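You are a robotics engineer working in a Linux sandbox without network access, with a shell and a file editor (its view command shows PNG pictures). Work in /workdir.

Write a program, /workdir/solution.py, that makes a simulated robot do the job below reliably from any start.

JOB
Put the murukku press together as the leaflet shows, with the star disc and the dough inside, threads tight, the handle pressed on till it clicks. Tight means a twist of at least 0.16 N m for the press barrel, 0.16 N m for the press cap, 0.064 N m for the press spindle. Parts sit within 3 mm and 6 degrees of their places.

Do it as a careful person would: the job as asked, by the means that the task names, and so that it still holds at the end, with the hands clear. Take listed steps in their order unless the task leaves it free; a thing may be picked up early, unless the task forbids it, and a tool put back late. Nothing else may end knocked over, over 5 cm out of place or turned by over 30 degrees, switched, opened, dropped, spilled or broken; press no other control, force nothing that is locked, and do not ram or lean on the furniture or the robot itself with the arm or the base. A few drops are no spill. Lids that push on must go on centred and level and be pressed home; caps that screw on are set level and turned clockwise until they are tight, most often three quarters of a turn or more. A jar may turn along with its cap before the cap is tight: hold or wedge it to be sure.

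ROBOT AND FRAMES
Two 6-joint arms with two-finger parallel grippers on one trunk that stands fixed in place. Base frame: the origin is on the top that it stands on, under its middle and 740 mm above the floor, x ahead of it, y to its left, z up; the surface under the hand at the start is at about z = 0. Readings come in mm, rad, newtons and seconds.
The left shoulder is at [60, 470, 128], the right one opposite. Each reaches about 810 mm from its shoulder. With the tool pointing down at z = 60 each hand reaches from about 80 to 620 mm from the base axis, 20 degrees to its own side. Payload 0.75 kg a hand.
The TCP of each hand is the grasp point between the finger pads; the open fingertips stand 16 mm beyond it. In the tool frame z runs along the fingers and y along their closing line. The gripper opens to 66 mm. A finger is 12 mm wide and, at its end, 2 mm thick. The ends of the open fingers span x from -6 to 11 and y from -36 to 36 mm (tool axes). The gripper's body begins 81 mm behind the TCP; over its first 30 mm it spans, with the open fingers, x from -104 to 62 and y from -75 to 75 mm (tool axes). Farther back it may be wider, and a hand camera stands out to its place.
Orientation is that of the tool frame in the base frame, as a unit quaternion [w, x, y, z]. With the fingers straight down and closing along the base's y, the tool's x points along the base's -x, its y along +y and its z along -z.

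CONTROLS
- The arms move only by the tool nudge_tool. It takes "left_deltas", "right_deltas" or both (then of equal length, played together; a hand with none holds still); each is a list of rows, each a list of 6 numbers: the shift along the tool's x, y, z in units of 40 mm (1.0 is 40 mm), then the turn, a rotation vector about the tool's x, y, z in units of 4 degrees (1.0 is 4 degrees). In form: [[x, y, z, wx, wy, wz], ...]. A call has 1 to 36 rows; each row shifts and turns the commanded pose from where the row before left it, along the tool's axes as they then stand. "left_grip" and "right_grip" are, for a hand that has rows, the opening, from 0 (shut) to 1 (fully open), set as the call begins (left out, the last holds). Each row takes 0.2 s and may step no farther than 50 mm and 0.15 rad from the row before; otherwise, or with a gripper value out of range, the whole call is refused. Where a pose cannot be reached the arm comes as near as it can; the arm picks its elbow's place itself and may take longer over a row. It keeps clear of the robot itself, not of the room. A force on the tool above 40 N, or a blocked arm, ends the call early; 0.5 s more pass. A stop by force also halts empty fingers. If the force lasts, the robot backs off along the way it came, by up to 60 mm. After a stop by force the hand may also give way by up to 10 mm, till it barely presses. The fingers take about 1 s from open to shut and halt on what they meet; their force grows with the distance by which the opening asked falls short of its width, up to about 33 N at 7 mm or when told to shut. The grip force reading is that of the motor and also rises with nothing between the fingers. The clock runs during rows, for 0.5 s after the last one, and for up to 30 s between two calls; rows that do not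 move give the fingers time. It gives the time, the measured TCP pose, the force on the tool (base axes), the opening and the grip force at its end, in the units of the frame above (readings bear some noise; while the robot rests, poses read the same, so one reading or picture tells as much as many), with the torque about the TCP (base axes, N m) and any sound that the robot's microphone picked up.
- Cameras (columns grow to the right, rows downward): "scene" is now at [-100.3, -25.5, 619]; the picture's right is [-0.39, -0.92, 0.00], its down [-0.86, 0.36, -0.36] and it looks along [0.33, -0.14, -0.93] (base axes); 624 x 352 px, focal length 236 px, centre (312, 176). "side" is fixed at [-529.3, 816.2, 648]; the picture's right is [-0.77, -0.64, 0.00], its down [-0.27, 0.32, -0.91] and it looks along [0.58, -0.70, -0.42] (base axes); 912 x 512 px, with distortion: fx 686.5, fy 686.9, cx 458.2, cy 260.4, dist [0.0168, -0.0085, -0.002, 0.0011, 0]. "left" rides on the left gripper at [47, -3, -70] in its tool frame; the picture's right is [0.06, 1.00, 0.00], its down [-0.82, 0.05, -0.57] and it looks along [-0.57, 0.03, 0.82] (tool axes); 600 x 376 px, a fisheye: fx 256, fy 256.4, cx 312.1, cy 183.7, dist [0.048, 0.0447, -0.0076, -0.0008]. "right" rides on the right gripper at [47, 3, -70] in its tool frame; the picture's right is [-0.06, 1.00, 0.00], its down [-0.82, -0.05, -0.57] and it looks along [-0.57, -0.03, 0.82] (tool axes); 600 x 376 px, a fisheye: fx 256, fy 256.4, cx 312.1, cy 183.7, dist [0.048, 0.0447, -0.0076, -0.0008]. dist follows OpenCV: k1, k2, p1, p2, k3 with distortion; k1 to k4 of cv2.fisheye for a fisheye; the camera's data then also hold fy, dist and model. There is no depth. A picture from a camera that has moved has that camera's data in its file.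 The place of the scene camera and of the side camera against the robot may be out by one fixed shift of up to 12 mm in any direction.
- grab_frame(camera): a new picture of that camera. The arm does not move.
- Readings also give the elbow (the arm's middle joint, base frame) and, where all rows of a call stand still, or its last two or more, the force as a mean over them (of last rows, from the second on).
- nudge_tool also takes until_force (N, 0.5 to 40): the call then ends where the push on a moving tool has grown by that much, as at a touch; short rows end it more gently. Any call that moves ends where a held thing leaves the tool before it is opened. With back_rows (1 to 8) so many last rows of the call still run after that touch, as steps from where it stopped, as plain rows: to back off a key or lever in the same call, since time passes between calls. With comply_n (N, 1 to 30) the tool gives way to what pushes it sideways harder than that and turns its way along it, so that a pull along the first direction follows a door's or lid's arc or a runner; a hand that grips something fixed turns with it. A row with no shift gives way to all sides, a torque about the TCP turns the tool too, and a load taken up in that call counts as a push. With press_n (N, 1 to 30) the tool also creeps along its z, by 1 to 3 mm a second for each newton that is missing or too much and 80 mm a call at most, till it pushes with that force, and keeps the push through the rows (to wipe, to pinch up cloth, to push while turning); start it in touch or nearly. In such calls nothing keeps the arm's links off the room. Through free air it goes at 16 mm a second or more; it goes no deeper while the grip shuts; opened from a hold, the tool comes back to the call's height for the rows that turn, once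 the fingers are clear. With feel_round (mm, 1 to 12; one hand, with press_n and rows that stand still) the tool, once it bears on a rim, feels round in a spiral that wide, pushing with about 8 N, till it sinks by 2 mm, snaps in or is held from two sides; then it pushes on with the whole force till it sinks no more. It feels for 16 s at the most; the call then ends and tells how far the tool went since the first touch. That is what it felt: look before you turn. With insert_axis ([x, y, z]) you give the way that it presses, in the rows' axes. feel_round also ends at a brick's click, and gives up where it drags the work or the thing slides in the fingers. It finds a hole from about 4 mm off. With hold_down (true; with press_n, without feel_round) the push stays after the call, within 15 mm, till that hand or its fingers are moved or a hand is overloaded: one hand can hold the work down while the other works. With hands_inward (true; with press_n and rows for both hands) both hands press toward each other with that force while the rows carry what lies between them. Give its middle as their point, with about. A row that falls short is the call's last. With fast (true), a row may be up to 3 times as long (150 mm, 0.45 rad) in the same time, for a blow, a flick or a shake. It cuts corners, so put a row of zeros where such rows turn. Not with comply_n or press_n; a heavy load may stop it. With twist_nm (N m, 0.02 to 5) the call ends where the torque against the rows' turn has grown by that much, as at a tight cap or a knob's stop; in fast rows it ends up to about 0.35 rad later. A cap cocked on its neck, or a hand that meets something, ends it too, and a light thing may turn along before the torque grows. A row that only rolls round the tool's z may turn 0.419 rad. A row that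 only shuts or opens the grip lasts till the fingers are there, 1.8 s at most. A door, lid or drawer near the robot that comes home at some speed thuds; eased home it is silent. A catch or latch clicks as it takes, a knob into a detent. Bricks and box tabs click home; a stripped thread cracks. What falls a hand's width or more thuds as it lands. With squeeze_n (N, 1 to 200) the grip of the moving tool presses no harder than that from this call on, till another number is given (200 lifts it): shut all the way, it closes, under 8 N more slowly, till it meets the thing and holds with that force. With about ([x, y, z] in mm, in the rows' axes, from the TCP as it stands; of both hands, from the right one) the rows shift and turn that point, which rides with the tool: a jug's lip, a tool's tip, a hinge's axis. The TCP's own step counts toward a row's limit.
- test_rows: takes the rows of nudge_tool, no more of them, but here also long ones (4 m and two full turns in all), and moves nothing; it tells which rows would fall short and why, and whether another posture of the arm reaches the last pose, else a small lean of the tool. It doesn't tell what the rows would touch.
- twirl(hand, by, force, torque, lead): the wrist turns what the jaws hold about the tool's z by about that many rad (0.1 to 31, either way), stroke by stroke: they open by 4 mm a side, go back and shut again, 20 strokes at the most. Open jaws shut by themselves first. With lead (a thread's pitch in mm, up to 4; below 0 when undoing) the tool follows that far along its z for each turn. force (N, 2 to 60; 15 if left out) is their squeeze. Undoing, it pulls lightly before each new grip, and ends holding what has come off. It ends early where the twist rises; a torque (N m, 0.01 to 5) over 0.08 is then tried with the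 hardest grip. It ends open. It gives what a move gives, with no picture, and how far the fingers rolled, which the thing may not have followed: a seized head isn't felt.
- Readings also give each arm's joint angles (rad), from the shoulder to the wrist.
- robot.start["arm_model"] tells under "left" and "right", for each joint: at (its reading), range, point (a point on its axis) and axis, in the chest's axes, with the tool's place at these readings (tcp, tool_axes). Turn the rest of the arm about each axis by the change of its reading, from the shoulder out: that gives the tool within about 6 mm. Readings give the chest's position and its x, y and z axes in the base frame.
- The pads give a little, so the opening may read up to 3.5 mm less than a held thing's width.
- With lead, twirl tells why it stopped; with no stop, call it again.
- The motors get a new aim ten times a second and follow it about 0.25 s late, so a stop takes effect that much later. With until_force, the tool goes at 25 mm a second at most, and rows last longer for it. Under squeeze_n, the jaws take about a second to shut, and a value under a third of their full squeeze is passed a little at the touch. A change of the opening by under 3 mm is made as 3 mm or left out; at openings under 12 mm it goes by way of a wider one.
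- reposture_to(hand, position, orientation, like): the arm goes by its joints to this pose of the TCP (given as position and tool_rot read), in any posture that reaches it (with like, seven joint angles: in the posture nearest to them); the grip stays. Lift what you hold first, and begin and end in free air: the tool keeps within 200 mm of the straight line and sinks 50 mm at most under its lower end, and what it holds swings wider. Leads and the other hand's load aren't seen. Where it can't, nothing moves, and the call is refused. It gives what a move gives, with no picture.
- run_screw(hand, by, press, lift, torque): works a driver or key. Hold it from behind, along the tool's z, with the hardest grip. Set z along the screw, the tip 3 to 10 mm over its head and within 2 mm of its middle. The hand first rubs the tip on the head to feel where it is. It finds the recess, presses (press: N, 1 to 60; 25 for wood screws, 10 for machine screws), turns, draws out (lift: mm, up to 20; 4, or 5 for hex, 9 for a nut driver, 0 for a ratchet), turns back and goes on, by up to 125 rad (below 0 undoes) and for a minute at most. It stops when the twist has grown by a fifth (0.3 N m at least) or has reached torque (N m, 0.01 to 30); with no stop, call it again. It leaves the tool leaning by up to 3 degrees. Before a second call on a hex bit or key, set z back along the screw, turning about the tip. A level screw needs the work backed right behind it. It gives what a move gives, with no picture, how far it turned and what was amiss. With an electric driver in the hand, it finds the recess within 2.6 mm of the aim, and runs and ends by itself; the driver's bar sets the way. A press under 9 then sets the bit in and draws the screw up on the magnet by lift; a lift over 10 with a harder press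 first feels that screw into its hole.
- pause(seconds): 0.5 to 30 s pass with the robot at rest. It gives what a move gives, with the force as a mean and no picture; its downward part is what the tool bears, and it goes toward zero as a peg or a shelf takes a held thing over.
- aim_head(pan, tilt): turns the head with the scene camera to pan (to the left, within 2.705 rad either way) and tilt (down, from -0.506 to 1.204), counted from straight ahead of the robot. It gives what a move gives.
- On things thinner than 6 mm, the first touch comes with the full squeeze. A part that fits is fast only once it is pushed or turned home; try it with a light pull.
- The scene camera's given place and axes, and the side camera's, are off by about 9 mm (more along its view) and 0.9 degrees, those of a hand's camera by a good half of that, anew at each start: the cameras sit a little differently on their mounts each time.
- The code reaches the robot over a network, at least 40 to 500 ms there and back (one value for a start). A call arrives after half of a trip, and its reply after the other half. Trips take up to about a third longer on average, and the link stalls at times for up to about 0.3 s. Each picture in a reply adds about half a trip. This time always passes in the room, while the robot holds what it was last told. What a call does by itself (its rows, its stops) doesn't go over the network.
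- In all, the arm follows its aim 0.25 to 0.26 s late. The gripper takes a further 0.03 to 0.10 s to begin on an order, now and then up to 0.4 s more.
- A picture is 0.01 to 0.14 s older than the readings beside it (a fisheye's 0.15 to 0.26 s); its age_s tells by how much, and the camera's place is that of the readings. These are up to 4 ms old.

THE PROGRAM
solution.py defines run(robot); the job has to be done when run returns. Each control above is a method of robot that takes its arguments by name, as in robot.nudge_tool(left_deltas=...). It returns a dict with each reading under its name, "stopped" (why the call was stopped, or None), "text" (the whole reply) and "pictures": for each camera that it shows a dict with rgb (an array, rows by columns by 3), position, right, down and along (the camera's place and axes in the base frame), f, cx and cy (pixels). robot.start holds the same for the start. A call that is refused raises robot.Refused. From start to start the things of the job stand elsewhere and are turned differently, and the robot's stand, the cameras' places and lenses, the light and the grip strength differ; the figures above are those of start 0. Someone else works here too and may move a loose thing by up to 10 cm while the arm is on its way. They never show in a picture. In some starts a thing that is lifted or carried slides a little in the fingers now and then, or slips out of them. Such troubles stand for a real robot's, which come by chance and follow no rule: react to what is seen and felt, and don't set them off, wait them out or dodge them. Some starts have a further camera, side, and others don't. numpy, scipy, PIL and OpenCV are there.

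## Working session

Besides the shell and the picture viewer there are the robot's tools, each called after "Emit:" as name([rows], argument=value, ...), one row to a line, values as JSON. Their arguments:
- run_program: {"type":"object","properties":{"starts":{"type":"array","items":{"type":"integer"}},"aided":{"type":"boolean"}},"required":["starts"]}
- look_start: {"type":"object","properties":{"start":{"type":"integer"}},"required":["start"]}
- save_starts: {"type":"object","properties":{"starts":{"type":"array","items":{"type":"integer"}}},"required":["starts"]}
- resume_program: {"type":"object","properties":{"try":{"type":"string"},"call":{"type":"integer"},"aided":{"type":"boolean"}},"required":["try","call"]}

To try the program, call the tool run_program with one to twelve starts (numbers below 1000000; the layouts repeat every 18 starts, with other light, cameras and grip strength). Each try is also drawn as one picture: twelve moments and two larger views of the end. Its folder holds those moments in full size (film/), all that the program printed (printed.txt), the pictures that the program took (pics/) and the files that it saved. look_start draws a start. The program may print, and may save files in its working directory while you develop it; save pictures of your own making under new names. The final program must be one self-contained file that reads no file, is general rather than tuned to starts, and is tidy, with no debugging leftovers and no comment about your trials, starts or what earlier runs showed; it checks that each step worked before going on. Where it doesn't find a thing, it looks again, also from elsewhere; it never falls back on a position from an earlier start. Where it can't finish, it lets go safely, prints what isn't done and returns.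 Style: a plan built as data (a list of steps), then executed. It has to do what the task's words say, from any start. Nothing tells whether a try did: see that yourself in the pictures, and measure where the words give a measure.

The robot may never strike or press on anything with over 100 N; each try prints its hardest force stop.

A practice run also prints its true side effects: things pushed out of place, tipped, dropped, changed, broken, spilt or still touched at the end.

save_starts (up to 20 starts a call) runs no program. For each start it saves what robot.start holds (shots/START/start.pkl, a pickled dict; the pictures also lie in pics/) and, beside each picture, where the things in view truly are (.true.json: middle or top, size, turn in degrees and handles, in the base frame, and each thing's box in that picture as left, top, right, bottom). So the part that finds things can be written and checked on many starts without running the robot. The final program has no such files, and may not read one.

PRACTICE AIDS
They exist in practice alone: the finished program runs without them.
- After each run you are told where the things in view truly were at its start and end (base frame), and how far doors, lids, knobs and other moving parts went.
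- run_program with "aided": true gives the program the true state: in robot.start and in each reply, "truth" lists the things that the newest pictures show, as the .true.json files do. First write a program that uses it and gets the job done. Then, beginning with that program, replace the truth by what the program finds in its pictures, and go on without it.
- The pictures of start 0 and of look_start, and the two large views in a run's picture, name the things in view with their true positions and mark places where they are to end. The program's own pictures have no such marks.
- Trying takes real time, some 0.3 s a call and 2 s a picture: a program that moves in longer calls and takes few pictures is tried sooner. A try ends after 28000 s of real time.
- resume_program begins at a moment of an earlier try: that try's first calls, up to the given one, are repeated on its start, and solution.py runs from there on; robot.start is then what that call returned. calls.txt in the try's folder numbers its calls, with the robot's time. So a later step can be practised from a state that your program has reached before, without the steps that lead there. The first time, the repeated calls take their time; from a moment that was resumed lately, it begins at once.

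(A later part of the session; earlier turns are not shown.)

```bash
cd /workdir && cp -r src src_v9 && cat src/40_belief.py
```

```text
# ---------------------------------------------------------------------------------------------
# Estimation
# ---------------------------------------------------------------------------------------------

def spread(across, height=None, tilt=0.0, yaw=None):
    """Standard deviations of a pose, from mm and degrees."""
    height, yaw = across if height is None else height, tilt if yaw is None else yaw
    return np.array([across, across, height, tilt * DEG, tilt * DEG, yaw * DEG])


class Belief:
    """Mean and covariance of all that is estimated. It also serves as the frame of the table."""

    pose = Pose()

    def __init__(self):
        self.x, self.P = np.zeros(0), np.zeros((0, 0))

    def add(self, sigma):
        self.x = np.r_[self.x, np.zeros(len(sigma))]
        self.P = block_diag(self.P, np.diag(np.square(sigma)))
        return slice(len(self.x) - len(sigma), len(self.x))

    def jacobian(self):
        return np.zeros((6, len(self.x)))

    def update(self, evidence, prior=None):
        """Kalman step from a prior; each item is (Jacobian, information, gradient) at the present mean."""
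        x, P = prior or (self.x, self.P)
        information, pull = np.zeros_like(P), np.zeros_like(x)
        for J, N, gradient in evidence:
            information += J.T @ N @ J
            pull += J.T @ (N @ J @ (self.x - x) - gradient)
        P = np.linalg.solve(np.eye(len(x)) + P @ information, P)
        self.x, self.P = x + P @ pull, (P + P.T) / 2


class Frame:
    """An estimated pose: a small correction of a base pose, in the axes of a parent frame."""

    def __init__(self, belief, base=None, sigma=np.zeros(6), parent=None):
        self.belief, self.block = belief, belief.add(sigma)
        self.base, self.parent = base, parent or belief

    @property
    def own(self):
        return self.base.moved(self.belief.x[self.block])

    @property
    def pose(self):
        return self.parent.pose @ self.own

    def jacobian(self):
        J, parent = self.parent.jacobian(), self.parent.pose
        J[:, self.block] += twists(parent @ self.own.p, parent.R)
        return J

    def relative(self, other):
        """Jacobian of this frame's motion against another, in this frame's axes."""
        pose = self.pose
        return np.linalg.solve(twists(pose.p, pose.R), self.jacobian() - other.jacobian())

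    def fade(self, keep, sigma):
        belief = self.belief
        belief.x[self.block] *= keep
        belief.P[self.block] *= keep
        belief.P[:, self.block] *= keep
        belief.P[self.block, self.block] += np.diag(np.square(sigma))

    def put(self, base, sigma, parent=None):
        self.base, self.parent = base, parent or self.belief
        self.fade(0, sigma)

    def loosen(self, sigma, about=(0, 0, 0)):
        """Add doubt in this frame's axes; the turns are about its point given by about."""
        self.doubt(twists(np.array(about, float)) * sigma)

    def doubt(self, steps):
        """Add independent doubts, one for each column of steps in this frame's axes."""
        G = np.kron(np.eye(2), self.own.R) @ steps
        self.belief.P[self.block, self.block] += G @ G.T

    def attach(self, parent):
        """Hang this frame on another one without changing what is known of it."""
        belief, pose = self.belief, self.pose
        F = np.eye(len(belief.x))
        F[self.block] = np.linalg.solve(twists(pose.p, parent.pose.R), self.jacobian() - parent.jacobian())
        belief.P = F @ belief.P @ F.T
        belief.x[self.block] = 0
        self.base, self.parent = parent.pose.inv() @ pose, parent

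    def observe(self, other, pose, steps):
        """Take in that this frame has the given pose in the other, but for doubts given as for doubt."""
        error = (other.pose @ pose).step_to(self.pose).reshape(2, 3) @ self.pose.R
        N = np.linalg.inv(steps @ steps.T)
        self.belief.update([(self.relative(other), N, N @ error.ravel())])


class Thing(Frame):
    def __init__(self, belief, name, shape):
        super().__init__(belief)
        self.name, self.shape = name, shape
        self.as_found = True    # what lies round it still looks as its shape tells
        self.enclosed = False   # shut away in the press
        self.missed = False     # the last picture of its place did not show it
        self.fallen = False     # it may lie anyhow

    @property
    def top(self):
        return self.pose @ (self.shape.height * EZ)

    @property
    def middle(self):
        return self.pose @ self.shape.middle

    def unsettle(self, across, turn=0):
        """Add the doubt that it may have been pushed along the table."""
        self.fade(1, spread(across, 0, 0, turn * bool(self.shape.period)))


class Sight:
    """What one picture should show of one thing. Points are in the thing's axes."""

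    def __init__(self, thing, picture, camera, blockers, shape=None, pose=None):
        self.thing, self.picture, self.camera = thing, picture, camera
        shape, pose = shape or thing.shape, pose or thing.pose
        self.view = camera.pose.inv() @ pose
        eye = self.view.inv().p
        self.pixel = norm(eye - shape.middle) / picture.focal[0]
        outlines = [outline(eye, 3 * self.pixel) for outline in shape.outlines] + [(np.zeros((0, 3)),) * 2]
        X, T = (np.vstack(part) for part in zip(*outlines))
        patches = shape.patches if thing.as_found else shape.own
        points = np.vstack([X] + [p for _, p in patches])
        seen = picture.shows(picture.project(self.view @ points))
        if seen.any():
            seen &= ~shape.cuts(points, eye[None])
            # What lies round a toppled thing tells nothing where another thing shows behind it.
            around = np.concatenate([np.zeros(len(X), bool)] + [np.full(len(p), m.startswith("~")) for m, p in patches])
            for other, at in blockers:
                if other is not shape:
                    into = at.inv() @ pose
                    ends, start = into @ points, (into @ eye)[None]
                    seen &= ~other.cuts(ends, start, 5 if thing.fallen else 0.3)
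                    if around.any():
                        seen &= ~(around & other.cuts(ends + 60 * unit(ends - start), start))
        seen_X, *seen_patches = np.split(seen, np.cumsum([len(X)] + [len(p) for _, p in patches])[:-1])
        self.patches = [(m, p[s]) for (m, p), s in zip(patches, seen_patches) if s.sum() >= 3]
        self.coverage = np.concatenate(seen_patches[:max(len(shape.own), 1)]).mean()
        outward = unit(np.cross(X - eye, T)) * self.pixel
        free = [~shape.cuts(2 * (X + d * outward) - eye, eye[None], 0) for d in (0.8, 3, -3)]
        seen_X &= free[0] | ~(free[1] | free[2])
        self.X, self.T = X[seen_X], T[seen_X]
        self.fitting = 0.0

    @property
    def telling(self):
        return self.coverage > 0.25 and len(self.X) >= 10 and bool(self.patches)

    def _pixels(self, points, steps):
        turns = self.view.R @ Rotation.from_rotvec(steps[:, 3:]).as_matrix()
        return self.picture.project(points @ turns.transpose(0, 2, 1) + (self.view @ steps[:, :3])[:, None])

    def colour_match(self, steps):
        """From 0 to 1, for each of some steps away from the expected pose."""
        picture = self.picture
        shares = [picture.sample(picture.material(material), self._pixels(points, steps)).mean(1)
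                  for material, points in self.patches] or [np.zeros(len(steps))]
        return np.exp(np.log(0.05 + 0.95 * np.array(shares)).mean(0))

    def edge_match(self, steps, blur=1):
        if len(self.X) < 8:
            return np.zeros(len(steps))
        some = slice(None, None, 1 + len(self.X) // 70)
        x, y = self.picture.across(self.view @ self.X[some], self.T[some] @ self.view.R.T)[2].T
        grain = self.picture.sample(self.picture.grain(blur), self._pixels(self.X[some], steps))
        return np.clip(grain[..., 0] * (x * x - y * y) + grain[..., 1] * 2 * x * y, -0.2, 1).mean(1)

    def search(self, covariance):
        """The step within a covariance that matches best, by ever closer sampling, and its match."""
        random = np.random.default_rng(0)
        values, axes = np.linalg.eigh(covariance)
        root = (axes * np.sqrt(np.maximum(values, 0))).T
        probes = self.patches[0][1]
        width = norm(norm(self._pixels(probes, root) - self._pixels(probes, 0 * root)).mean(1))
        best, scale = np.zeros((1, 6)), 1.4
        while True:
            count = 900 if scale > 1 else 300
            draws = best[random.integers(len(best), size=count)] + scale * random.normal(size=(count, 6))
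            draws = np.vstack([best, draws])
            blur = 1 if scale * width < 5 else 2 if scale * width < 12 else 4
            merit = (self.colour_match(draws @ root) + self.edge_match(draws @ root, blur)
                     - 0.006 * (draws ** 2).sum(1))
            best = draws[np.argsort(-merit)[:12]]
            if scale * width < 1.2:
                step = best[:1] @ root
                return step[0], (self.colour_match(step) + self.edge_match(step))[0]
            scale *= 0.55

    def _evidence(self, X, planes, weights, soft=np.inf):
        view = self.camera.pose.inv() @ self.thing.pose
        points, normals = view @ X, planes @ view.R
        gain = self.picture.focal[0] / norm(points)
        miss = (planes * points).sum(1) * gain
        weights = weights / (1 + (miss / soft) ** 2) ** 2
        A = np.c_[normals * gain[:, None], np.cross(X, normals) * gain[:, None], np.ones(len(X))]
        N, gradient = A.T @ (A * weights[:, None]), A.T @ (miss * weights)
        # Flaws of the shape and the edges' bias limit what a single picture can tell.
        limit = np.eye(7) + N * np.r_[spread(0.15 * self.pixel + 0.05, tilt=0.3), 0.3] ** 2
        N, gradient = np.linalg.solve(limit, N), np.linalg.solve(limit, gradient)
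        return (self.thing.relative(self.camera), N[:6, :6], gradient[:6]), miss

    def rough_evidence(self, step):
        """That the thing shows, within a few pixels, as it would after this step."""
        X = np.vstack([self.X, self.patches[0][1]])
        X = X[np.linspace(0, len(X) - 1, 12).astype(int)]
        rays = self.view @ (Pose().moved(step) @ X)
        planes = np.vstack([unit(np.cross(rays, axis)) for axis in (EX, EY)])
        return self._evidence(np.vstack([X, X]), planes, np.full(len(planes), 1 / 9))[0]

    def edge_evidence(self, reach):
        self.view = self.camera.pose.inv() @ self.thing.pose
        planes, weights = self.picture.edges(self.view @ self.X, self.T @ self.view.R.T, reach)
        evidence, miss = self._evidence(self.X, planes, weights, soft=0.7 * reach)
        self.fitting = np.mean((abs(miss) < 1) * weights)
        return evidence
```

```bash
cd /workdir && sed -n 1,500p src/70_job.py
```

```text
# ---------------------------------------------------------------------------------------------
# Skills
# ---------------------------------------------------------------------------------------------

UNFIT = 100
YAWS = np.arange(-180, 180, 15) * DEG
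WOUND = 2.9     # the wrist rolls this far to either side
OVER_LEAFLET = 330  # at this height the fingers clear the leaflet's top edge
CARRIED = 60    # lifted so far, a part clears all the low things on the table
BACK = Pose((-25, 0, 0))    # from there the hand's camera sees past what the fingers hold
PAD = Pose((3.8, 0, 0))     # the middle of the fingers' width
OFFSETS = dots(4.5, 0.25)  # at which a loose part may stand off the barrel's axis

# A part that has toppled is taken at one of these heights on its axis, where it has the width given.
WAISTS = {"ring": {2: 60}, "disc": {1.5: 49}, "barrel": {50: 50, 25: 50, 80: 50}, "dough": {32: 36, 20: 36},
          "piston": {9: 42}, "cap": {7.5: 58}, "spindle": {80: 22, 55: 7, 20: 7}, "handle": {6: 17}}
# A piston that sticks askew is taken by its knob, or by its faces where they stand out of the barrel.
ASKEW_GRASPS = {Pose(R=rot(-np.pi / 2 * EY)) @ drawn_back(hand_at(point, yaw * DEG, pitch * DEG), 11) @ PAD.inv(): width
                for point, yaws, most, width in (((26, 0, 0), (0, 180), 90, 14), ((9, 0, 14), (90, -90), 15, 18))
                for yaw in yaws for pitch in range(-most, most + 1, 15)}
# These go so high on the press that a level hand can set them on; the others change hands to be righted.
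SET_SIDEWAYS = "spindle", "handle"


def bearings(thing):
    """The yaws, in a part's axes, at which the fingers can close on it."""
    play = {"ring": 35, "handle": 5}.get(thing.name, 180) * DEG
    return [yaw for yaw in YAWS if abs(wrap(yaw, np.pi)) < play]


def square(grasp):
    """Whether a tool pose in a part's axes points straight along the part."""
    return grasp.tilt > 165 * DEG


def crosswise(grasp):
    return grasp.tilt < 135 * DEG


def opening_for(width):
    return min(width + 26, 2.4 * width, 66)


def counter_grasps(thing, given, width):
    """The square grasps on a part that leave room for a hand which holds it at given, with some width."""
    part, giver = PARTS[thing.name], hand_shape(round(width))
    taker = hand_shape(round(opening_for(part.width)))
    takes = [hand_at(part.grasp * EZ, yaw) for yaw in bearings(thing)]
    gaps = [min(giver.gap(given.local(take @ taker.surface)), taker.gap(take.local(given @ giver.surface)))
            for take in takes]
    return [takes[i] for i in np.argsort(gaps)[::-1][:4] if gaps[i] > 5]


def awkwardness(thing, grasp, width):
    """A cost for holding a part so; from UNFIT on it cannot be brought to its place with that hold."""
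    if not crosswise(grasp):
        return 25 * (not square(grasp)) + 0.3 * abs(wrap(grasp.yaw, np.pi)) / DEG * (thing.name == "ring")
    if thing.name not in SET_SIDEWAYS:
        return 10 * abs(grasp.R[2, 2]) + UNFIT * (not counter_grasps(thing, grasp, width + 6))
    # The camera has to end up over the hand, and the hand must not point upward.
    low = PARTS[thing.name].grasp - grasp.p[2]
    return 30 * abs(grasp.R[2, 2]) + low / 2 + UNFIT * (grasp.R[2, 0] < 0 or grasp.R[2, 2] > 0.25 or low > 45)


def withdrawn(pose, distance):
    return drawn_back(pose, distance).raised(0.3 * distance)


def wedges():
    """Poses of the shut left fingers 1.5 mm before a wing, in the ring's axes, and their gaps to SWEEP."""
    fingers, face = Shape(0, hand_shape(0).solids[:6]), lattice(np.linspace(36, 62, 8), [-4], [2, 8, 14, 20])
    for yaw, lean, roll in itertools.product((135, 150, 165, 180, 195), (44, 48), (-90, 90)):
        R = hand_at((0, 0, 0), yaw * DEG, lean * DEG).R @ rot(roll * DEG * EZ)
        pose = Pose((50, -4, 8) - R @ (3, 0, 16), R)
        while fingers.distance(pose.local(face)).min() < 1.5:
            pose = pose.shifted(-0.5 * EY)
        gap = SWEEP.gap(pose.raised(-107) @ hand_shape(0).surface)
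        if gap > 4:
            yield pose, gap
            yield upright((0, 0, 0), np.pi) @ pose, gap


# The room that a hand needs to roll all the way round, with z up from its TCP.
SWEEP = Shape(0, [Tube(0, norm(np.maximum(abs(box.low), abs(box.high))[:2]), -box.high[2], -box.low[2])
                  for box in hand_shape(62).solids])
WEDGES = list(wedges())


class Job:
    """The skills that the plan calls on. Each can be called again after it has failed."""

    def __init__(self, robot):
        self.robot, self.world = robot, World(robot.start)
        self.arms = {side: Arm(robot, self.world, side) for side in SIDE}
        self.left, self.right, self.ring = self.arms["left"], self.arms["right"], self.world["ring"]
        self.wedged = None      # the left tool's pose in the ring's axes, while it holds the ring
        self.turned = {}        # how far each part that sits on its thread has been turned
        self.origins = {}       # where each part was taken from
        self.pictures = {}      # the newest one of each camera
        self.taps_left = 7      # to bring the dough to the barrel's middle

    @property
    def press(self):
        return self.world.group(self.ring)

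    def other(self, arm):
        return self.left if arm is self.right else self.right

    def holder(self, thing):
        return next((arm for arm in self.arms.values() if arm.hand.held is thing), None)

    def in_press(self, thing):
        return self.ring.pose.inv() @ thing.pose

    def over_press(self, thing):
        return thing is not self.ring and norm(self.ring.pose.local(thing.middle)[:2]) < 35

    # Looking

    def look(self, camera, *sought, data=None):
        """Take a picture into the belief; gives the things that it confirms."""
        data = data or self.robot.grab_frame(camera=camera)["pictures"][camera]
        self.pictures[camera] = picture = self.world.develop(camera, data)
        self.world.take_stock(picture)
        return self.world.update(picture, sought)

    def watch(self, arm, thing):
        """Look with a hand's camera; the thing has to be about where it was thought to be."""
        before, thing.missed = thing.pose, False
        seen = self.look(arm.side, thing)
        if thing.missed or norm(thing.pose.p - before.p) > 20 or thing.pose.R[:, 2] @ before.R[:, 2] < 0.8:
            raise Failed(f"the {thing.name} is not where it was")
        return thing in seen

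    def survey(self):
        """Find the things, and learn the arms' errors from a few views of them."""
        self.look("scene", data=self.robot.start["pictures"]["scene"])
        for arm in self.arms.values():
            arm.rise_to(OVER_LEAFLET)
            self.park(arm)
            self.look(arm.side)
        self.look("scene")
        for arm in (self.right, self.left):
            self.make_way(arm)
            self.go_near(arm, [(170, 130, 190)], (100, 120, 140))
            self.look(arm.side)

    def lookouts(self, thing):
        """Moves to one place after another from which a thing might be seen; yields the camera to use."""
        arms = sorted(self.arms.values(), key=lambda arm: arm.side != PARTS[thing.name].side)
        x, y, z = thing.middle if thing.base else (150, 0, 0)
        for place in (None, (170, 130, 190), (90, 260, 230), (250, 280, 230)):
            for arm, yaws in itertools.product(arms, ((60, 90, 120), (-120, -90, -60))):
                try:
                    self.make_way(arm)
                    self.go_near(arm, [place or (x, SIDE[arm.side] * y, max(160, z + 65))], yaws, 0)
                except Failed:
                    continue
                yield arm.side
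            with contextlib.suppress(Failed):
                self.withdraw()
            thing.fallen = self.world.group(thing) == [thing] and not (self.left.hand.held or self.right.hand.held)
            yield "scene"

    def find(self, thing):
        """Look for a thing, from more and more places, until it is seen."""
        if thing.base is None or thing.missed:
            self.look("scene")
        cameras = self.lookouts(thing)
        while True:
            if thing.base and thing.fallen and not thing.missed:
                self.examine(thing)
            if thing.base and not thing.missed:
                return
            camera = next(cameras, None)
            if camera is None:
                raise Failed(f"the {thing.name} is nowhere to be seen")
            self.look(camera, thing)
            if thing.missed and thing.parent is self.world.belief:
                self.world.seek_again(thing, self.pictures[camera], 400)

    def examine(self, thing):
        """Tell from close by how a part lies that may have fallen; it counts as missed if it is not there."""
        size = SHAPES[thing.name].height
        for _ in range(2):
            x, y, z = thing.middle
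            height = max(50, size, z + size / 2) + 45
            # From above, the barrel's rim would pass for the part's own edge.
            aside = Pose((75, 0, 45) if self.over_press(thing) and z > 80 else (0, 0, 0))
            poses = [hand_at((x, y, height + rise), yaw, pitch * DEG) @ aside
                     for yaw in YAWS[::2] for rise, pitch in ((0, 0), (50, 0), (30, -25), (30, 25))]
            try:
                arm, pose = self.choose_arm(thing, {pose: [pose] for pose in poses}, width=lambda _: 66,
                                            penalty=lambda pose: pose.p[2] / 2 + 60 * (np.pi - pose.tilt))
            except Failed:
                return
            arm.grip(66)
            arm.travel(pose)
            self.look(arm.side)
            thing.missed = not self.world.seek_again(thing, self.pictures[arm.side], 200)
            if thing.missed or norm(thing.middle - (x, y, z)) < 40:
                break
        thing.fallen = thing.missed or thing.pose.tilt > 3 * DEG

    # Getting about

    def go_near(self, arm, places, yaws, within=25):
        """Go to one of some places, which are given for the left hand and mirrored for the right one."""
        sign = SIDE[arm.side]
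        poses = [hand_at((x, sign * y, z), -sign * yaw * DEG) for x, y, z in places for yaw in yaws]
        if min(norm(pose.p - arm.hand.pose.p) for pose in poses) > within:
            arm.travel(arm.choose({pose: [pose] for pose in poses}))

    def park(self, arm):
        if arm is self.left:
            self.unwedge()
        self.go_near(arm, [(150, 270, 230), (200, 330, 230)], (70, 100))

    def make_way(self, arm):
        """Free an arm for other work; the other one parks, unless it holds the ring."""
        if arm is self.left:
            self.unwedge()
            self.park(self.right)
        elif not self.wedged:
            self.park(self.left)

    def back_off(self, arm):
        """Draw back, or rise with a load, until the hand is in free air."""
        for _ in range(5):
            if arm.gaps(arm.links.read, self.world.obstacles(arm.hand)).min() > 15:
                break
            pose = arm.hand.pose
            arm.slide(pose.raised(20) if arm.hand.held else drawn_back(pose, 20), free=False)

    def choose_arm(self, thing, options, **terms):
        """The arm that can best take up one of some options near a part, and the key of that option."""
        for arm in sorted(self.arms.values(), key=lambda arm: arm.side != PARTS[thing.name].side):
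            if any(arm.posture_for(poses[-1]) is not None for poses in options.values()):
                self.make_way(arm)
                with contextlib.suppress(Failed):
                    return arm, arm.choose(options, **terms)
        raise Failed(f"neither hand can get at the {thing.name}")

    # Fetching and putting down

    def grasps(self, thing):
        """The tool poses, in a part's axes, that it can be taken with, and its width at each."""
        part, rest = PARTS[thing.name], thing.shape.rest
        if thing.shape is ASKEW:
            return ASKEW_GRASPS
        if rest.tilt == 0:
            return {hand_at(part.grasp * EZ, yaw, pitch * DEG): part.width
                    for yaw in bearings(thing) for pitch in (0, 25, -25)}
        yaws = bearings(thing) if rest.tilt > 175 * DEG else np.array([0, np.pi]) + np.pi / 2 * (thing.name == "handle")
        return {rest.inv() @ hand_at(rest @ (height * EZ), yaw, pitch * DEG) @ PAD.inv(): width
                for height, width in WAISTS[thing.name].items() for yaw in yaws for pitch in (0, 15, -15, 30, -30)}

    def over_ground(self, thing, pose, opening):
        """How far a tool has to draw back for its fingertips to clear what a part lies on."""
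        sides = np.outer([1, -1], opening / 2 + np.array([-8, 0, 6])).ravel()
        tips = pose @ lattice([-5, 11], sides, [16])
        ground = self.world["barrel"].top[2] if thing.shape is ASKEW else self.world.ground(tips)
        return max((ground + 1 - tips[:, 2]).max() / max(-pose.R[2, 2], 0.1), 0)

    def choose_grasp(self, thing):
        """The arm that can best take a part, the width it takes, and its pose at any distance from the grasp."""
        widths, most = self.grasps(thing), 4 if thing.shape is ASKEW else 8 if thing.name == "disc" else 15

        def shortfall(grasp):
            return self.over_ground(thing, levelled(thing.pose @ grasp), opening_for(widths[grasp]))

        def goal(grasp, distance):
            return drawn_back(levelled(thing.pose @ grasp), distance + shortfall(grasp))

        costs = {grasp: awkwardness(thing, grasp, width) + 150 * abs((thing.pose @ grasp).R[2, 1]) + 2 * shortfall(grasp)
                 for grasp, width in widths.items() if shortfall(grasp) < most}
        options = {grasp: [goal(grasp, 0), goal(grasp, 45), goal(grasp, 0).raised(PARTS[thing.name].lift + 15)]
                   for grasp in costs}
        arm, grasp = self.choose_arm(thing, options, but=[thing], penalty=costs.get,
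                                     width=lambda grasp: opening_for(widths[grasp]))
        return arm, widths[grasp], functools.partial(goal, grasp)

    def rake(self, thing):
        """Hook one open finger over a part that has rolled against something, and draw it out."""
        around, body = self.world.standing([thing]), thing.pose @ thing.shape.surface
        options, costs = {}, {}
        for (grasp, width), side, angle in itertools.product(self.grasps(thing).items(), (1, -1), (80, 55, 35)):
            over, behind, _ = width / 2 * heading(angle * DEG)
            hook = levelled(thing.pose @ grasp) @ Pose((0, side * (32 - behind), -13.5 - over))
            hook = drawn_back(hook, self.over_ground(thing, hook, 66))
            way = 45 * side * hook.R[:, 1]
            room = min(shape.gap(at.local(body + share * way)) for shape, at in around for share in (0.5, 1))
            if room > 5:
                options[hook] = [hook, drawn_back(hook, 30), hook.shifted(way)]
                costs[hook] = 2 * (80 - angle) + 40 - room
        arm, hook = self.choose_arm(thing, options, but=[thing], width=lambda _: 66, penalty=costs.get)
        _, above, end = options[hook]
        arm.grip(66)
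        arm.travel(above)
        arm.settle(above, 1.5)
        for pose, pace in ((hook, 4), (end, 3), (end.raised(40), 8)):
            arm.slide(pose, pace, free=False)
        self.lose(thing)

    def fetch(self, thing):
        """Have a part held so that it can be put into the press. Gives the arm that holds it."""
        arm = self.holder(thing) or self.pick_up(thing)
        if awkwardness(thing, thing.own.inv(), arm.hand.width) >= UNFIT:
            self.put_aside(arm)
            raise Failed(f"the {thing.name} has to be taken another way")
        return self.hand_over(arm) if crosswise(thing.own) and thing.name not in SET_SIDEWAYS else arm

    def close_in(self, arm, thing, goal, short=0):
        """Bring the open fingers round a part, looking at it on the way."""
        arm.travel(goal(45))
        thing.unsettle(4, 3)
        seen = self.watch(arm, thing)
        arm.reach(goal(22), 1.5, height=3)
        thing.unsettle(1)
        if not (self.watch(arm, thing) or seen):
            thing.missed = True
            raise Failed(f"the {thing.name} cannot be made out")
        arm.reach(goal(short), pace=8)
        thing.unsettle(1)
        self.watch(arm, thing)
        arm.settle(goal(short))

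    def pick_up(self, thing):
        self.look("scene")
        self.find(thing)
        try:
            arm, width, goal = self.choose_grasp(thing)
        except Failed:
            self.rake(thing)
            raise
        arm.grip(opening_for(width))
        overview = goal(150 - goal(0).p[2])
        if goal(0).p[2] < 80 and arm.has_room(overview, 15):
            arm.travel(overview)
            self.watch(arm, thing)
        flat = thing.name == "disc" and thing.pose.p[2] < self.world.ground(circle(30, 0) + thing.pose.p).max() + 6
        self.close_in(arm, thing, goal, 3 * flat)
        if flat:
            arm.slide(goal(-2), 3, free=False)
            arm.press(1)
        self.origins[thing] = thing.pose
        self.take_hold(arm, thing, width)
        clear = arm.hand.pose.raised(CARRIED)
        arm.slide(clear if arm.has_room(clear, 12) else arm.hand.pose.raised(PARTS[thing.name].lift), 10)
        self.look(arm.side)
        return arm

    def take_hold(self, arm, thing, width):
        opening = arm.hand.width
        if abs(arm.grip(0, PARTS[thing.name].squeeze) - width + 1) > 4:
            arm.grip(opening)
            raise Failed(f"the fingers missed the {thing.name}")
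        if giver := self.holder(thing):
            giver.hand.release()
        arm.hand.hold(thing)

    def let_go(self, arm, opening=None):
        thing = arm.hand.release()
        arm.grip(opening or arm.hand.width + 9)
        return thing

    def meeting(self, giver, taker):
        """A pose in free air for the giver's load, and the grasp that the taker can then make on it."""
        thing, random = giver.hand.held, np.random.default_rng(len(giver.shunned))
        given = thing.own.inv()
        takes = counter_grasps(thing, given, giver.hand.width + 6)
        if not takes:
            raise Failed(f"the {thing.name} cannot be handed over")
        turns = Rotation.random(3000, random).as_matrix()
        fingers = np.stack([turns @ given.R[:, 2], -turns[:, :, 2]], 1)
        inward = np.outer([-SIDE[giver.side], -SIDE[taker.side]], 0.5 * EY) - EZ
        turns = turns[np.argsort((norm(fingers - inward) ** 2).sum(1))[:400]]
        options, costs = {}, {}
        for R, p in zip(turns, random.uniform((70, -100, 140), (240, 100, 280), (len(turns), 3))):
            place = Pose(p - R @ thing.shape.middle, R)
            for take in takes:
                angles = taker.posture_for(place @ take)
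                if angles is not None and taker.posture_for(drawn_back(place @ take, 60)) is not None:
                    options[place, take] = [place @ given, drawn_back(place @ given, 60)]
                    gaps = taker.gaps(angles, self.world.standing())
                    costs[place, take] = taker.strain(angles) + (np.maximum(40 - gaps, 0) ** 2).sum() / 4
        return giver.choose(options, penalty=costs.get)

    def hand_over(self, giver):
        """Pass a part that was picked up toppled to the other hand, which takes it the proper way."""
        thing, taker = giver.hand.held, self.other(giver)
        width = PARTS[thing.name].width
        self.park(taker)
        taker.grip(opening_for(width))
        place, take = self.meeting(giver, taker)
        giver.travel(place @ thing.own.inv())
        self.look(giver.side)
        giver.hand.hold(giver.hand.release())
        giver.hand.loosen(spread(3, tilt=1.5))
        self.close_in(taker, thing, lambda distance: drawn_back(thing.pose @ take, distance))
        self.take_hold(taker, thing, width)
        giver.grip(giver.hand.width + 14)
        giver.slide(drawn_back(giver.hand.pose, 60), 8)
        self.make_way(taker)
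        self.look(taker.side)
        return taker

    def put_down(self, arm, place, roll=None):
        """Set what the hand holds down at a place outside the press."""
        thing = arm.hand.held
        lift, pivot = PARTS[thing.name].lift, place @ thing.shape.middle

        def goal(rise, yaw):
            return upright(pivot + rise * EZ, yaw) @ place.shifted(-pivot) @ thing.own.inv()

        under = [other for other in self.world.known() if other.shape.distance(other.pose.local(place.p[None])) < 17]
        yaws = (0, np.pi) if SHAPES[thing.name].period else YAWS
        yaw = arm.choose({yaw: [goal(0, yaw), goal(lift, yaw)] for yaw in yaws}, under, roll=roll)
        arm.travel(goal(lift, yaw))
        self.look(arm.side)
        arm.reach(goal(lift - 8, yaw), tip=thing.own.p)
        arm.slide(goal(0, yaw), 4, free=False)
        arm.press(2)
        arm.press(0)
        pose = thing.pose
        self.let_go(arm)
        thing.put(upright((*pose.p[:2], place.p[2]), pose.yaw), spread(5, 0.3, 0.2, 4 * bool(thing.shape.period)))
        thing.as_found = True
        arm.slide(drawn_back(arm.hand.pose, 30), 8)
        if place.tilt > 5 * DEG:
            self.lose(thing)
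        else:
            self.watch(arm, thing)

    def put_aside(self, arm):
        """Put what a hand holds back on its holder, or else on a free spot of the table."""
        thing, around = arm.hand.held, self.world.obstacles(arm.hand)
        origin = self.origins[thing]
        on_holder = origin.p[2] > 8 and origin.tilt < 5 * DEG and norm(self.ring.pose.local(origin.p)[:2]) > 40
        places = [origin] if on_holder else []
        foot = np.r_[origin.p[:2], (origin @ thing.shape.surface)[:, 2].min()]
        rest = origin.shifted(-foot) if crosswise(thing.own) else upright((0, 0, 0), origin.yaw)
        spots = lattice(np.arange(20, 280, 20), SIDE[arm.side] * np.arange(-40, 320, 20), [0])
        room = np.min([shape.distance(at.local(spots + 5 * EZ)) for shape, at in around], axis=0)
        places += [rest.shifted(spot) for spot in spots[np.argsort(-room)[:6]]]
        for place in places:
            if arm.hand.held and not arm.hand.lost_hold:
                with contextlib.suppress(Failed):
                    self.put_down(arm, place, roll=np.pi / 2)

    # Finding room for the work

    def suits(self, place, room, drifts=(-35, -18, 0)):
        """Whether both hands can work on a press at a place, also after the ring has drifted round."""
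        for arm, height in ((self.left, 206), (self.right, 256)):
            beyond = place.p + 1.6 * room * unit((place.p - arm.links.points[0]) * (1, 1, 0))
            if arm.posture_over(beyond + height * EZ) is None:
                return False
        around = self.world.standing(self.press + [self.world["barrel"]])
        swept = np.vstack([place.raised(height) @ SWEEP.surface for height in (103, 225)])
        return (all(shape.gap(at.local(swept)) > room for shape, at in around)
                and all(self.wedge_pose(place @ upright((0, 0, 0), turn * DEG), room) for turn in drifts))

    def work_place(self):
        """The nearest place at which the ring, as it is held, can be set down and worked on."""
        ring = self.ring
        now, around = ring.pose, self.world.standing([ring])
        needs = np.vstack([ring.shape.surface, circle(45, 5), circle(55, 40), ring.own.local(hand_shape(66).surface)])
        steps = sorted(lattice(*[np.arange(-150, 151, 10)] * 2, [0, -15, 15, -30, 30, 45, 60]), key=norm)
        for demands, (dx, dy, turn) in itertools.product(((15,), (8,), (8, [0]), (4, [])), steps):
            place = upright((now.p[0] + dx, now.p[1] + dy, 0), now.yaw + turn * DEG)
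            if all(shape.gap(at.local(place @ needs)) > 10 for shape, at in around) and self.suits(place, *demands):
                return place
        raise Failed("no place for the ring that both hands reach")

    def make_room(self):
        """Leave the ring where it is if it can be worked on there, else move it no more than needed."""
        ring = self.ring
        if not self.holder(ring):
            self.find(ring)
        if self.holder(ring) or ring.fallen or not self.suits(ring.pose, 9):
            self.put_down(self.fetch(ring), self.work_place())

    # Putting parts into the press

    def step_aside(self, arm, pose, support):
        """The level step from a pose, in the tool's axes, after which its camera sees the support past the load."""
        thing = arm.hand.held

        def shown(shift):
            tool = pose.shifted(shift)
            blockers = [(thing.shape, tool @ thing.own)] + [(member.shape, member.pose) for member in self.press]
            camera = types.SimpleNamespace(pose=tool @ arm.hand.camera.own)
            sight = Sight(support, self.pictures[arm.side], camera, blockers)
            return sight.coverage * len(sight.X) * sight.pixel * (1 - norm(shift) / 120)

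        if square(thing.own):
            return BACK @ Pose((0, 28 * (thing.name == "handle"), 0))
        return Pose(max(upright((0, 0, 0), pose.yaw) @ lattice([0, 25, 50, -25], [0, 28], [0]), key=shown) @ pose.R)
```

```bash
cd /workdir && sed -n 500,980p src/70_job.py
```

```text
    def bring(self, arm, thing):
        """Hold a part just over its place. Gives the tool's pose for any height of the part."""
        part, ring = PARTS[thing.name], self.ring
        support, long = self.world[part.support], thing.name == "handle"
        self.look("scene")
        self.find(ring)

        def goal(height, yaw):
            return upright((*support.top[:2], ring.pose.p[2] + height), yaw + ring.pose.yaw * long) @ thing.own.inv()

        def lookout(yaw):
            return goal(part.entry + 22, yaw) @ aside

        aside = self.step_aside(arm, goal(part.entry + 22, 0), support)
        yaw = arm.choose({yaw: [goal(part.rest, yaw), lookout(yaw), goal(part.entry + 14, yaw)] for yaw in YAWS},
                         self.press, penalty=lambda yaw: 100 * (long and abs(wrap(yaw, np.pi)) > DEG),
                         roll=-WOUND * arm.clockwise if part.turns and self.can_turn(arm) else None)
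        arm.travel(lookout(yaw))
        ring.unsettle(2, 2)
        seen = self.watch(arm, support)
        arm.reach(goal(part.entry + 12, yaw), 1.3, tip=thing.own.p, height=2.5)
        if support not in self.look(arm.side) and not seen:
            raise Failed(f"the {support.name} cannot be made out")
        arm.reach(goal(part.entry + 3, yaw), pace=5, tip=thing.own.p)
        self.look(arm.side)
        arm.settle(goal(part.entry + 3, yaw), tip=thing.own.p)
        return lambda height: goal(height, yaw)

    def can_turn(self, arm):
        """Whether an arm can turn what it holds by rolling its wrist."""
        return arm is self.right and arm.hand.held.own.tilt > 172 * DEG

    def due_height(self, thing):
        """Where a part should sit in the press, going by how far it has been turned."""
        part = PARTS[thing.name]
        share = min(self.turned.get(thing, 0) / (2 * np.pi * part.turns), 1) if part.turns else 1
        return part.rest + share * (part.home - part.rest)

    def expect_in_press(self, thing, play):
        place = upright(self.due_height(thing) * EZ, self.in_press(thing).yaw)
        thing.put(place, spread(play, play, play, 2 * bool(thing.shape.period)), self.ring)
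        thing.shape, thing.enclosed = SHAPES[thing.name], thing.name == "disc"
        thing.as_found = thing.missed = thing.fallen = False
        self.ring.unsettle(3.5, 6)

    def check_depth(self, arm, thing):
        self.ring.unsettle(1.5, 1)
        self.look(arm.side)
        if self.in_press(thing).p[2] > PARTS[thing.name].inside or thing.pose.tilt > 4 * DEG:
            raise Failed(f"the {thing.name} did not go in")

    def views_into_press(self, thing):
        """Look down on a part in the press from two sides; yields each picture and what it confirms."""
        part = PARTS[thing.name]
        arm = min(self.arms.values(), key=lambda arm: norm(arm.hand.pose.p - thing.top - 60 * EZ))
        height = max(part.entry + 45, part.home + thing.shape.height + 22)
        first = arm.hand.pose.yaw
        for yaws in (first + np.array([0, -0.5, 0.5]), first + np.array([2, -2, 1.3, -1.3])):
            back = Pose() if thing.name == "disc" else BACK
            poses = [hand_at(self.ring.pose @ (height * EZ), yaw) @ back for yaw in yaws]
            arm.travel(arm.choose({pose: [pose] for pose in poses}, roll=arm.links.read[5]))
            seen = self.look(arm.side, self.ring)
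            yield self.pictures[arm.side], seen

    def star_offset(self, picture):
        """How far off the ring's axis a picture shows the star, were the disc lying flat."""
        points = dots(14, 0.5) + (PARTS["disc"].home + 3) * EZ
        pixels = picture.project(self.world.camera(picture).pose.local(self.ring.pose @ points))
        hole = picture.sample(picture.material("yellow|brass|bright"), pixels) < 0.5
        return norm(points[hole, :2].mean(0)) if 0.04 < hole.mean() < 0.35 else np.inf

    def contrast(self, picture, light, dark, depth):
        """At each of OFFSETS, how much brighter one circle shows than another, at a depth in the barrel."""
        eye, middles = self.world.camera(picture).pose, self.world["barrel"].top - depth * EZ + OFFSETS[:, None]
        pixels = [picture.project(eye.local(middles + circle(radius, 0, 48))) for radius in (light, dark)]
        tones = [np.log(4 + picture.sample(picture.tones[..., 0], at)) for at in pixels]
        return np.tanh(5 * (tones[0] - tones[1])).mean(1)

    def sits(self, thing):
        """Whether a part that has been let go shows where it should be in the press."""
        views, height, before = self.views_into_press(thing), self.due_height(thing), self.ring.pose
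        if thing.name == "disc":
            return all(self.star_offset(picture) < 2 for picture, _ in views)
        if thing.name == "piston":
            # Its knob shows as a bright spot over its shaded face.
            return any(self.contrast(picture, 5.5, 8.5, 4).max() > 0.8 for picture, _ in views)
        play = 7 if thing.name == "dough" else 3
        for _, seen in views:
            if norm(self.ring.pose.p - before.p) > 12:
                # The press seems to stand elsewhere when the part lies beside its axis.
                self.ring.put(before, spread(4, 0.3, 0.2, 4))
            elif thing in seen and abs(self.in_press(thing).p[2] - height) < play:
                return True
        return False

    def inspect(self, thing):
        for _ in range(2):
            if self.sits(thing):
                return
            self.look("scene")
        if thing.name != "handle":
            self.lose(thing)
        raise Failed(f"the {thing.name} does not sit in its place")

    def fell_in(self, thing):
        """Whether a part that was dropped over the press has come to rest in its place."""
        if thing.base is None or self.holder(thing) or not self.over_press(thing):
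            return False
        self.examine(thing)
        place = self.in_press(thing)
        if thing.missed or thing.name == "piston" or (norm(place.p[:2]) < 5 and place.tilt < 4 * DEG):
            self.expect_in_press(thing, 1.5)
            if self.sits(thing):
                return True
            self.lose(thing)
        return False

    def put_in(self, name):
        """Lower a loose part into the press as far as the fingers allow, and let it go."""
        part, thing = PARTS[name], self.world[name]
        if thing.parent is not self.ring and not self.fell_in(thing):
            arm = self.fetch(thing)
            goal = self.bring(arm, thing)
            height = part.rest
            if not square(thing.own):
                fingers = thing.own.local(hand_shape(0).surface)
                height = self.world[part.support].shape.height + PARTS[part.support].home + 2
                height -= fingers[norm(fingers[:, :2]) < 40, 2].min()
            if part.inside < part.entry:
                arm.slide(goal(part.entry - 10), 4, free=False)
                self.check_depth(arm, thing)
            arm.slide(goal(height), 6, free=False)
            arm.press(0)
            self.let_go(arm)
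            self.expect_in_press(thing, 2.5)
            arm.slide(arm.hand.pose.raised(max(part.entry - height, 0) + 25))
        self.inspect(thing)
        thing.enclosed = True

    def dough_offset(self):
        """How far the dough stands off the barrel's axis, going by the dark bevel round its top."""
        contrast = sum(self.contrast(picture, 14.2, 15.6, 35) + self.contrast(picture, 19.4, 18, 39)
                       for picture, _ in self.views_into_press(self.world["dough"]))
        return OFFSETS[np.argmax(contrast)]

    def tap(self, offset):
        """Reach down round the barrel and tap it toward the dough, which lags behind. Then push it back."""
        barrel, around = self.world["barrel"], self.world.standing(self.press)
        toward, length = np.arctan2(offset[1], offset[0]), 45 + 3 * norm(offset)

        def goal(key, shift, rise=0):
            way, facing, pitch = key
            return hand_at(barrel.pose @ ((41 + rise) * EZ) + shift * heading(way), way + facing, pitch)

        def clear(way):
            swept = np.vstack([self.ring.pose.shifted(s * heading(way)) @ self.ring.shape.surface for s in (-5, 8, 18)])
            return all(shape.gap(at.local(swept)) > 0 for shape, at in around)

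        ways = filter(clear, toward + np.array([0, 20, -20, 40, -40]) * DEG)
        keys = itertools.product(ways, (np.pi / 2, -np.pi / 2), (10 * DEG, 25 * DEG))
        options = {key: [goal(key, -12), goal(key, 24), goal(key, 0, 92)] for key in keys}
        arm, key = self.choose_arm(self.world["dough"], options, but=self.press, width=lambda _: 66,
                                   penalty=lambda key: 60 * abs(key[0] - toward))
        arm.grip(66)
        arm.travel(goal(key, 0, 92))
        self.watch(arm, barrel)
        arm.settle(goal(key, 0, 92), 2, height=4)
        arm.slide(goal(key, 0))
        self.ring.unsettle(5, 4)
        arm.slide(goal(key, -12), 5, free=False)
        with contextlib.suppress(Failed):   # near its own body the robot cuts the flick short
            arm.flick(length * heading(key[0]))
        for shift, rise, pace in ((-12, 0, 5), (0, 0, 8), (0, 92, 12)):
            arm.slide(goal(key, shift, rise), pace, free=False)

    def centre_dough(self):
        """The dough has some play in the barrel, and may have landed against its wall."""
        while self.taps_left:
            self.taps_left -= 1
            offset = self.dough_offset()
            if norm(offset) < 2:
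                return
            self.tap(offset)
        print("The dough may stand off the barrel's middle.")

    def set_on(self, name):
        """Set a part level on its thread or peg. A hand that can turn it keeps hold of it."""
        part, thing = PARTS[name], self.world[name]
        if thing not in self.turned and self.fell_in(thing):
            self.turned[thing] = 0.0
        if thing not in self.turned:
            arm = self.fetch(thing)
            goal = self.bring(arm, thing)
            self.world.heard = ""
            arm.slide(goal(part.rest), 4, free=False)
            arm.press(4)
            arm.press(4)
            self.check_depth(arm, thing)
            self.turned[thing] = 0.0
            if not self.can_turn(arm):
                self.leave(arm)

    def leave(self, arm):
        """Let go of a part that sits on its thread or peg, and rise clear of it."""
        arm.press(0)
        thing = arm.hand.held
        part, slanting = PARTS[thing.name], not square(thing.own)
        self.let_go(arm, None if slanting else 66)
        self.expect_in_press(thing, 0.3)
        pose = arm.hand.pose
        arm.slide(drawn_back(pose, 50) if slanting else pose.raised(thing.shape.height + 20 - part.grasp), 8)

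    # Screwing

    def wedge_pose(self, place, least=2):
        """Where, in the ring's axes, the shut left fingers best keep a wing from turning clockwise."""
        arm, rated = self.left, {}
        obstacles = self.world.standing(self.press + [self.world["barrel"]])
        for pose, gap in WEDGES:
            points = np.vstack([withdrawn(place @ pose, back) @ hand_shape(0).surface for back in (0, 40)])
            room = min(shape.gap(at.local(points)) for shape, at in obstacles)
            angles = arm.posture_for(place @ pose) if room > least else None
            if angles is not None and arm.posture_for(withdrawn(place @ pose, 40)) is not None:
                rated[pose] = min(room / 2, gap) - 20 * max(0.6 - angles[4], 0)
        return max(rated, key=rated.get, default=None)

    def wedge(self):
        """Have the left fingers stand before a wing of the ring, if there is room for them."""
        arm, ring = self.left, self.ring
        off = norm((ring.pose @ self.wedged).p - arm.hand.pose.p) if self.wedged else np.inf
        if off > 15:
            self.unwedge()
            pose = self.wedge_pose(ring.pose)
            if pose is None:
                return self.park(arm)
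            arm.grip(0, 10)
            arm.travel(withdrawn(ring.pose @ pose, 40))
            ring.unsettle(2, 5)
            self.watch(arm, ring)
            self.wedged = pose.shifted(4 * unit(np.cross(EZ, pose.p)))
            arm.reach(withdrawn(ring.pose @ pose, 15), 1.5, height=2)
            self.watch(arm, ring)
            arm.reach(ring.pose @ pose, 2, pace=6)
        if off > 5:
            arm.reach(ring.pose @ self.wedged, 1.5, pace=6)

    def unwedge(self):
        if self.wedged:
            self.wedged, pose = None, self.left.hand.pose
            aside = 8 * unit(np.cross(pose.p - self.ring.pose.p, EZ))
            self.left.slide(withdrawn(pose, 40).shifted(aside), free=False)

    def grip_in_press(self, thing, roll):
        """Take a centred grip from above on a part in the press, at about a given roll of the wrist."""
        arm, grasp = self.right, PARTS[thing.name].grasp

        def along(yaw):
            return yaw + wrap(thing.pose.yaw - yaw, np.pi) * bool(thing.shape.period)

        if arm.hand.width < 64:
            arm.grip(66)
        angles = arm.posture_over(thing.top + 20 * EZ, roll)
        if angles is not None:
            yaw = arm.pose_at(angles).yaw
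            angles[5] -= (along(yaw) - yaw) * arm.clockwise
        arm.travel(angles)
        self.watch(arm, thing)
        yaw = along(arm.hand.pose.yaw)
        arm.settle(hand_at(thing.top + 20 * EZ, yaw), 1.5, height=3)
        arm.reach(hand_at(thing.pose @ (grasp * EZ), yaw), 1.3, pace=6)
        self.take_hold(arm, thing, PARTS[thing.name].width)

    def stroke(self, thing):
        """Turn the held part as far as the wrist goes. Tells if the full twist was met."""
        arm, part = self.right, PARTS[thing.name]
        needed, resisted = 2 * np.pi * part.turns, False
        while (room := WOUND - arm.links.read[5] * arm.clockwise) > 0.1:
            # Unwedged, the ring is held by the table's friction. Pressing also slackens the wrist.
            arm.press(4 if self.wedged else 16)
            start, loose = arm.links.read[5], needed - 0.45 - self.turned[thing]
            slow = resisted or loose < 0.15
            angle = min(room, 1.25 if slow else loose)
            stopped = arm.turn(angle, 0.035 if slow else 0.15, (part.rest - part.home) * angle / needed,
                               twist_nm=part.twist if slow else part.twist / 2)
            self.turned[thing] += (arm.links.read[5] - start) * arm.clockwise
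            if stopped and "torque" not in stopped:
                raise Failed("the right hand met something")
            if stopped and slow:
                return True
            resisted = bool(stopped)
        return False

    def tighten(self, name):
        """Turn a part down its thread, stroke by stroke, while the left hand holds the ring."""
        arm, part, thing = self.right, PARTS[name], self.world[name]
        needed = 2 * np.pi * part.turns
        self.set_on(name)
        while self.turned[thing] < needed + 2.5 * np.pi:
            if self.wedged:
                self.look("left")
            self.wedge()
            if arm.hand.held is None:
                self.grip_in_press(thing, -WOUND * arm.clockwise)
            tight = self.stroke(thing)
            if tight and self.turned[thing] < needed - 0.7:
                break
            self.leave(arm)
            if tight:
                return
        self.take_off(thing)
        raise Failed(f"the {name} did not take its thread")

    def take_off(self, thing):
        """Undo a part that jams or spins idly, and lift it off its thread."""
        arm, part = self.right, PARTS[thing.name]
        left = min(self.turned[thing], 2 * np.pi * part.turns) + 0.5
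        while left > 0.1:
            if arm.hand.held:
                self.leave(arm)
            self.grip_in_press(thing, WOUND * arm.clockwise)
            angle = min(left, 2 * WOUND)
            arm.turn(-angle, 0.15, (part.home - part.rest) * angle / (2 * np.pi * part.turns))
            left -= angle
            self.turned[thing] = max(left - 0.5, 0)
        del self.turned[thing]
        arm.slide(arm.hand.pose.raised(part.entry - part.rest + 12), 4, free=False)

    # The handle

    def push(self, forces):
        """Bear down harder and harder. Tells if something was heard to snap home."""
        for force in forces:
            if "snap" not in self.world.heard:
                self.right.press(force)
        return "snap" in self.world.heard

    def press_home(self, name):
        """Press the handle on, in line with the ring's wings, till it clicks."""
        arm, thing = self.right, self.world[name]
        self.set_on(name)
        if "snap" not in self.world.heard:
            self.wedge()
            if arm.hand.held is None:
                self.grip_in_press(thing, 0)
            for _ in range(3):
                self.look("left")
                skew = wrap(self.in_press(thing).yaw, np.pi)
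                if abs(skew) > 2 * DEG and "snap" not in self.world.heard:
                    arm.turn(skew, max(abs(skew) / 8, 0.02))
                    self.look("right")
                else:
                    break
            self.push((7, 10, 13))
        if arm.hand.held:
            self.leave(arm)
        if "snap" not in self.world.heard:
            # The bar would slide through the grip, so the shut fingertips do the rest.
            def goal(rise, yaw):
                return hand_at(thing.top + (16 + rise) * EZ, thing.pose.yaw + yaw) @ PAD.inv()

            yaw = arm.choose({yaw: [goal(12, yaw)] for yaw in (np.pi / 2, -np.pi / 2)}, self.press, lambda _: 0)
            arm.slide(Pose(goal(12, yaw).p, arm.hand.pose.R))
            arm.travel(goal(12, yaw))
            self.watch(arm, thing)
            arm.grip(0)
            arm.reach(goal(4, yaw), pace=5)
            arm.slide(goal(-1, yaw), 3, free=False)
            snapped = self.push((5, 10, 15, 19, 23, 27, 31, 35))
            arm.press(0)
            arm.slide(arm.hand.pose.raised(15), 6)
            arm.grip(66)
            if not snapped:
                raise Failed(f"the {name} did not click")
        thing.loosen(spread(0.5, 1.5, 1, 3))
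        self.inspect(thing)

    # Ending, and getting over trouble

    def withdraw(self):
        for arm in (self.right, self.left):
            self.park(arm)

    def lose(self, thing):
        """A part has to be sought. It may lie anyhow, even on top of the press."""
        x, y, _ = middle = thing.middle
        z = PARTS[thing.name].entry if self.over_press(thing) else self.world.ground(middle[None])[0]
        thing.put(upright((x, y, z), thing.pose.yaw), spread(6, 6, 3))
        thing.shape, thing.enclosed = SHAPES[thing.name], False
        thing.as_found = thing.missed = thing.fallen = True
        self.turned.pop(thing, None)

    def note_drop(self, arm):
        thing = arm.hand.release()
        if thing in self.turned:
            self.expect_in_press(thing, 0.3)
        else:
            self.lose(thing)
        arm.grip(66)

    def recover(self, afresh):
        """Get both hands into free air and see how things stand; afresh, a held part is put down too."""
        for arm in self.arms.values():
            arm.shun_choice()
            if arm.hand.lost_hold:
                self.note_drop(arm)
            elif arm.hand.held in self.turned:
                self.leave(arm)
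        self.unwedge()
        for arm in sorted(self.arms.values(), key=lambda arm: bool(arm.hand.held)):
            self.back_off(arm)
        self.look("scene")
        for arm in self.arms.values():
            if afresh and (thing := arm.hand.held):
                self.make_way(arm)
                self.put_aside(arm)
                thing.fallen = not arm.hand.held

    def give_up(self):
        """Put down whatever is still held, and take the hands away."""
        for arm in self.arms.values():
                if arm.hand.held:
                    self.make_way(arm)
                    self.put_aside(arm)
                self.park(arm)


# ---------------------------------------------------------------------------------------------
# The plan
# ---------------------------------------------------------------------------------------------

PLAN = [
    ("find the parts", Job.survey),
    ("stand the ring where both hands reach it", Job.make_room),
    ("lay the star disc into the ring", Job.put_in, "disc"),
    ("set the barrel into the ring", Job.set_on, "barrel"),
    ("tighten the barrel", Job.tighten, "barrel"),
    ("put the dough into the barrel", Job.put_in, "dough"),
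    ("have the dough stand in the middle", Job.centre_dough),
    ("put the piston onto the dough", Job.put_in, "piston"),
    ("set the cap onto the barrel", Job.set_on, "cap"),
    ("tighten the cap", Job.tighten, "cap"),
    ("set the spindle into the cap", Job.set_on, "spindle"),
    ("tighten the spindle", Job.tighten, "spindle"),
    ("set the handle onto the spindle", Job.set_on, "handle"),
    ("press the handle on till it clicks", Job.press_home, "handle"),
    ("take the hands away", Job.withdraw),
]
ATTEMPTS = 12


def carry_out(job, title, skill, *arguments):
    """Do one step of the plan, trying again after trouble. Tells if it was done."""
    for attempt in range(1, ATTEMPTS + 1):
        try:
            skill(job, *arguments)
            return True
        except Exception as trouble:
            print(f"{title}: {trouble}")
                job.recover(afresh=attempt % 4 == 0)
    return False


def run(robot):
    job = Job(robot)
    for number, step in enumerate(PLAN):
        if not carry_out(job, *step):
            job.give_up()
            print("Not done:", "; ".join(title for title, *_ in PLAN[number:]))
            return
    print("The press is assembled.")
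```

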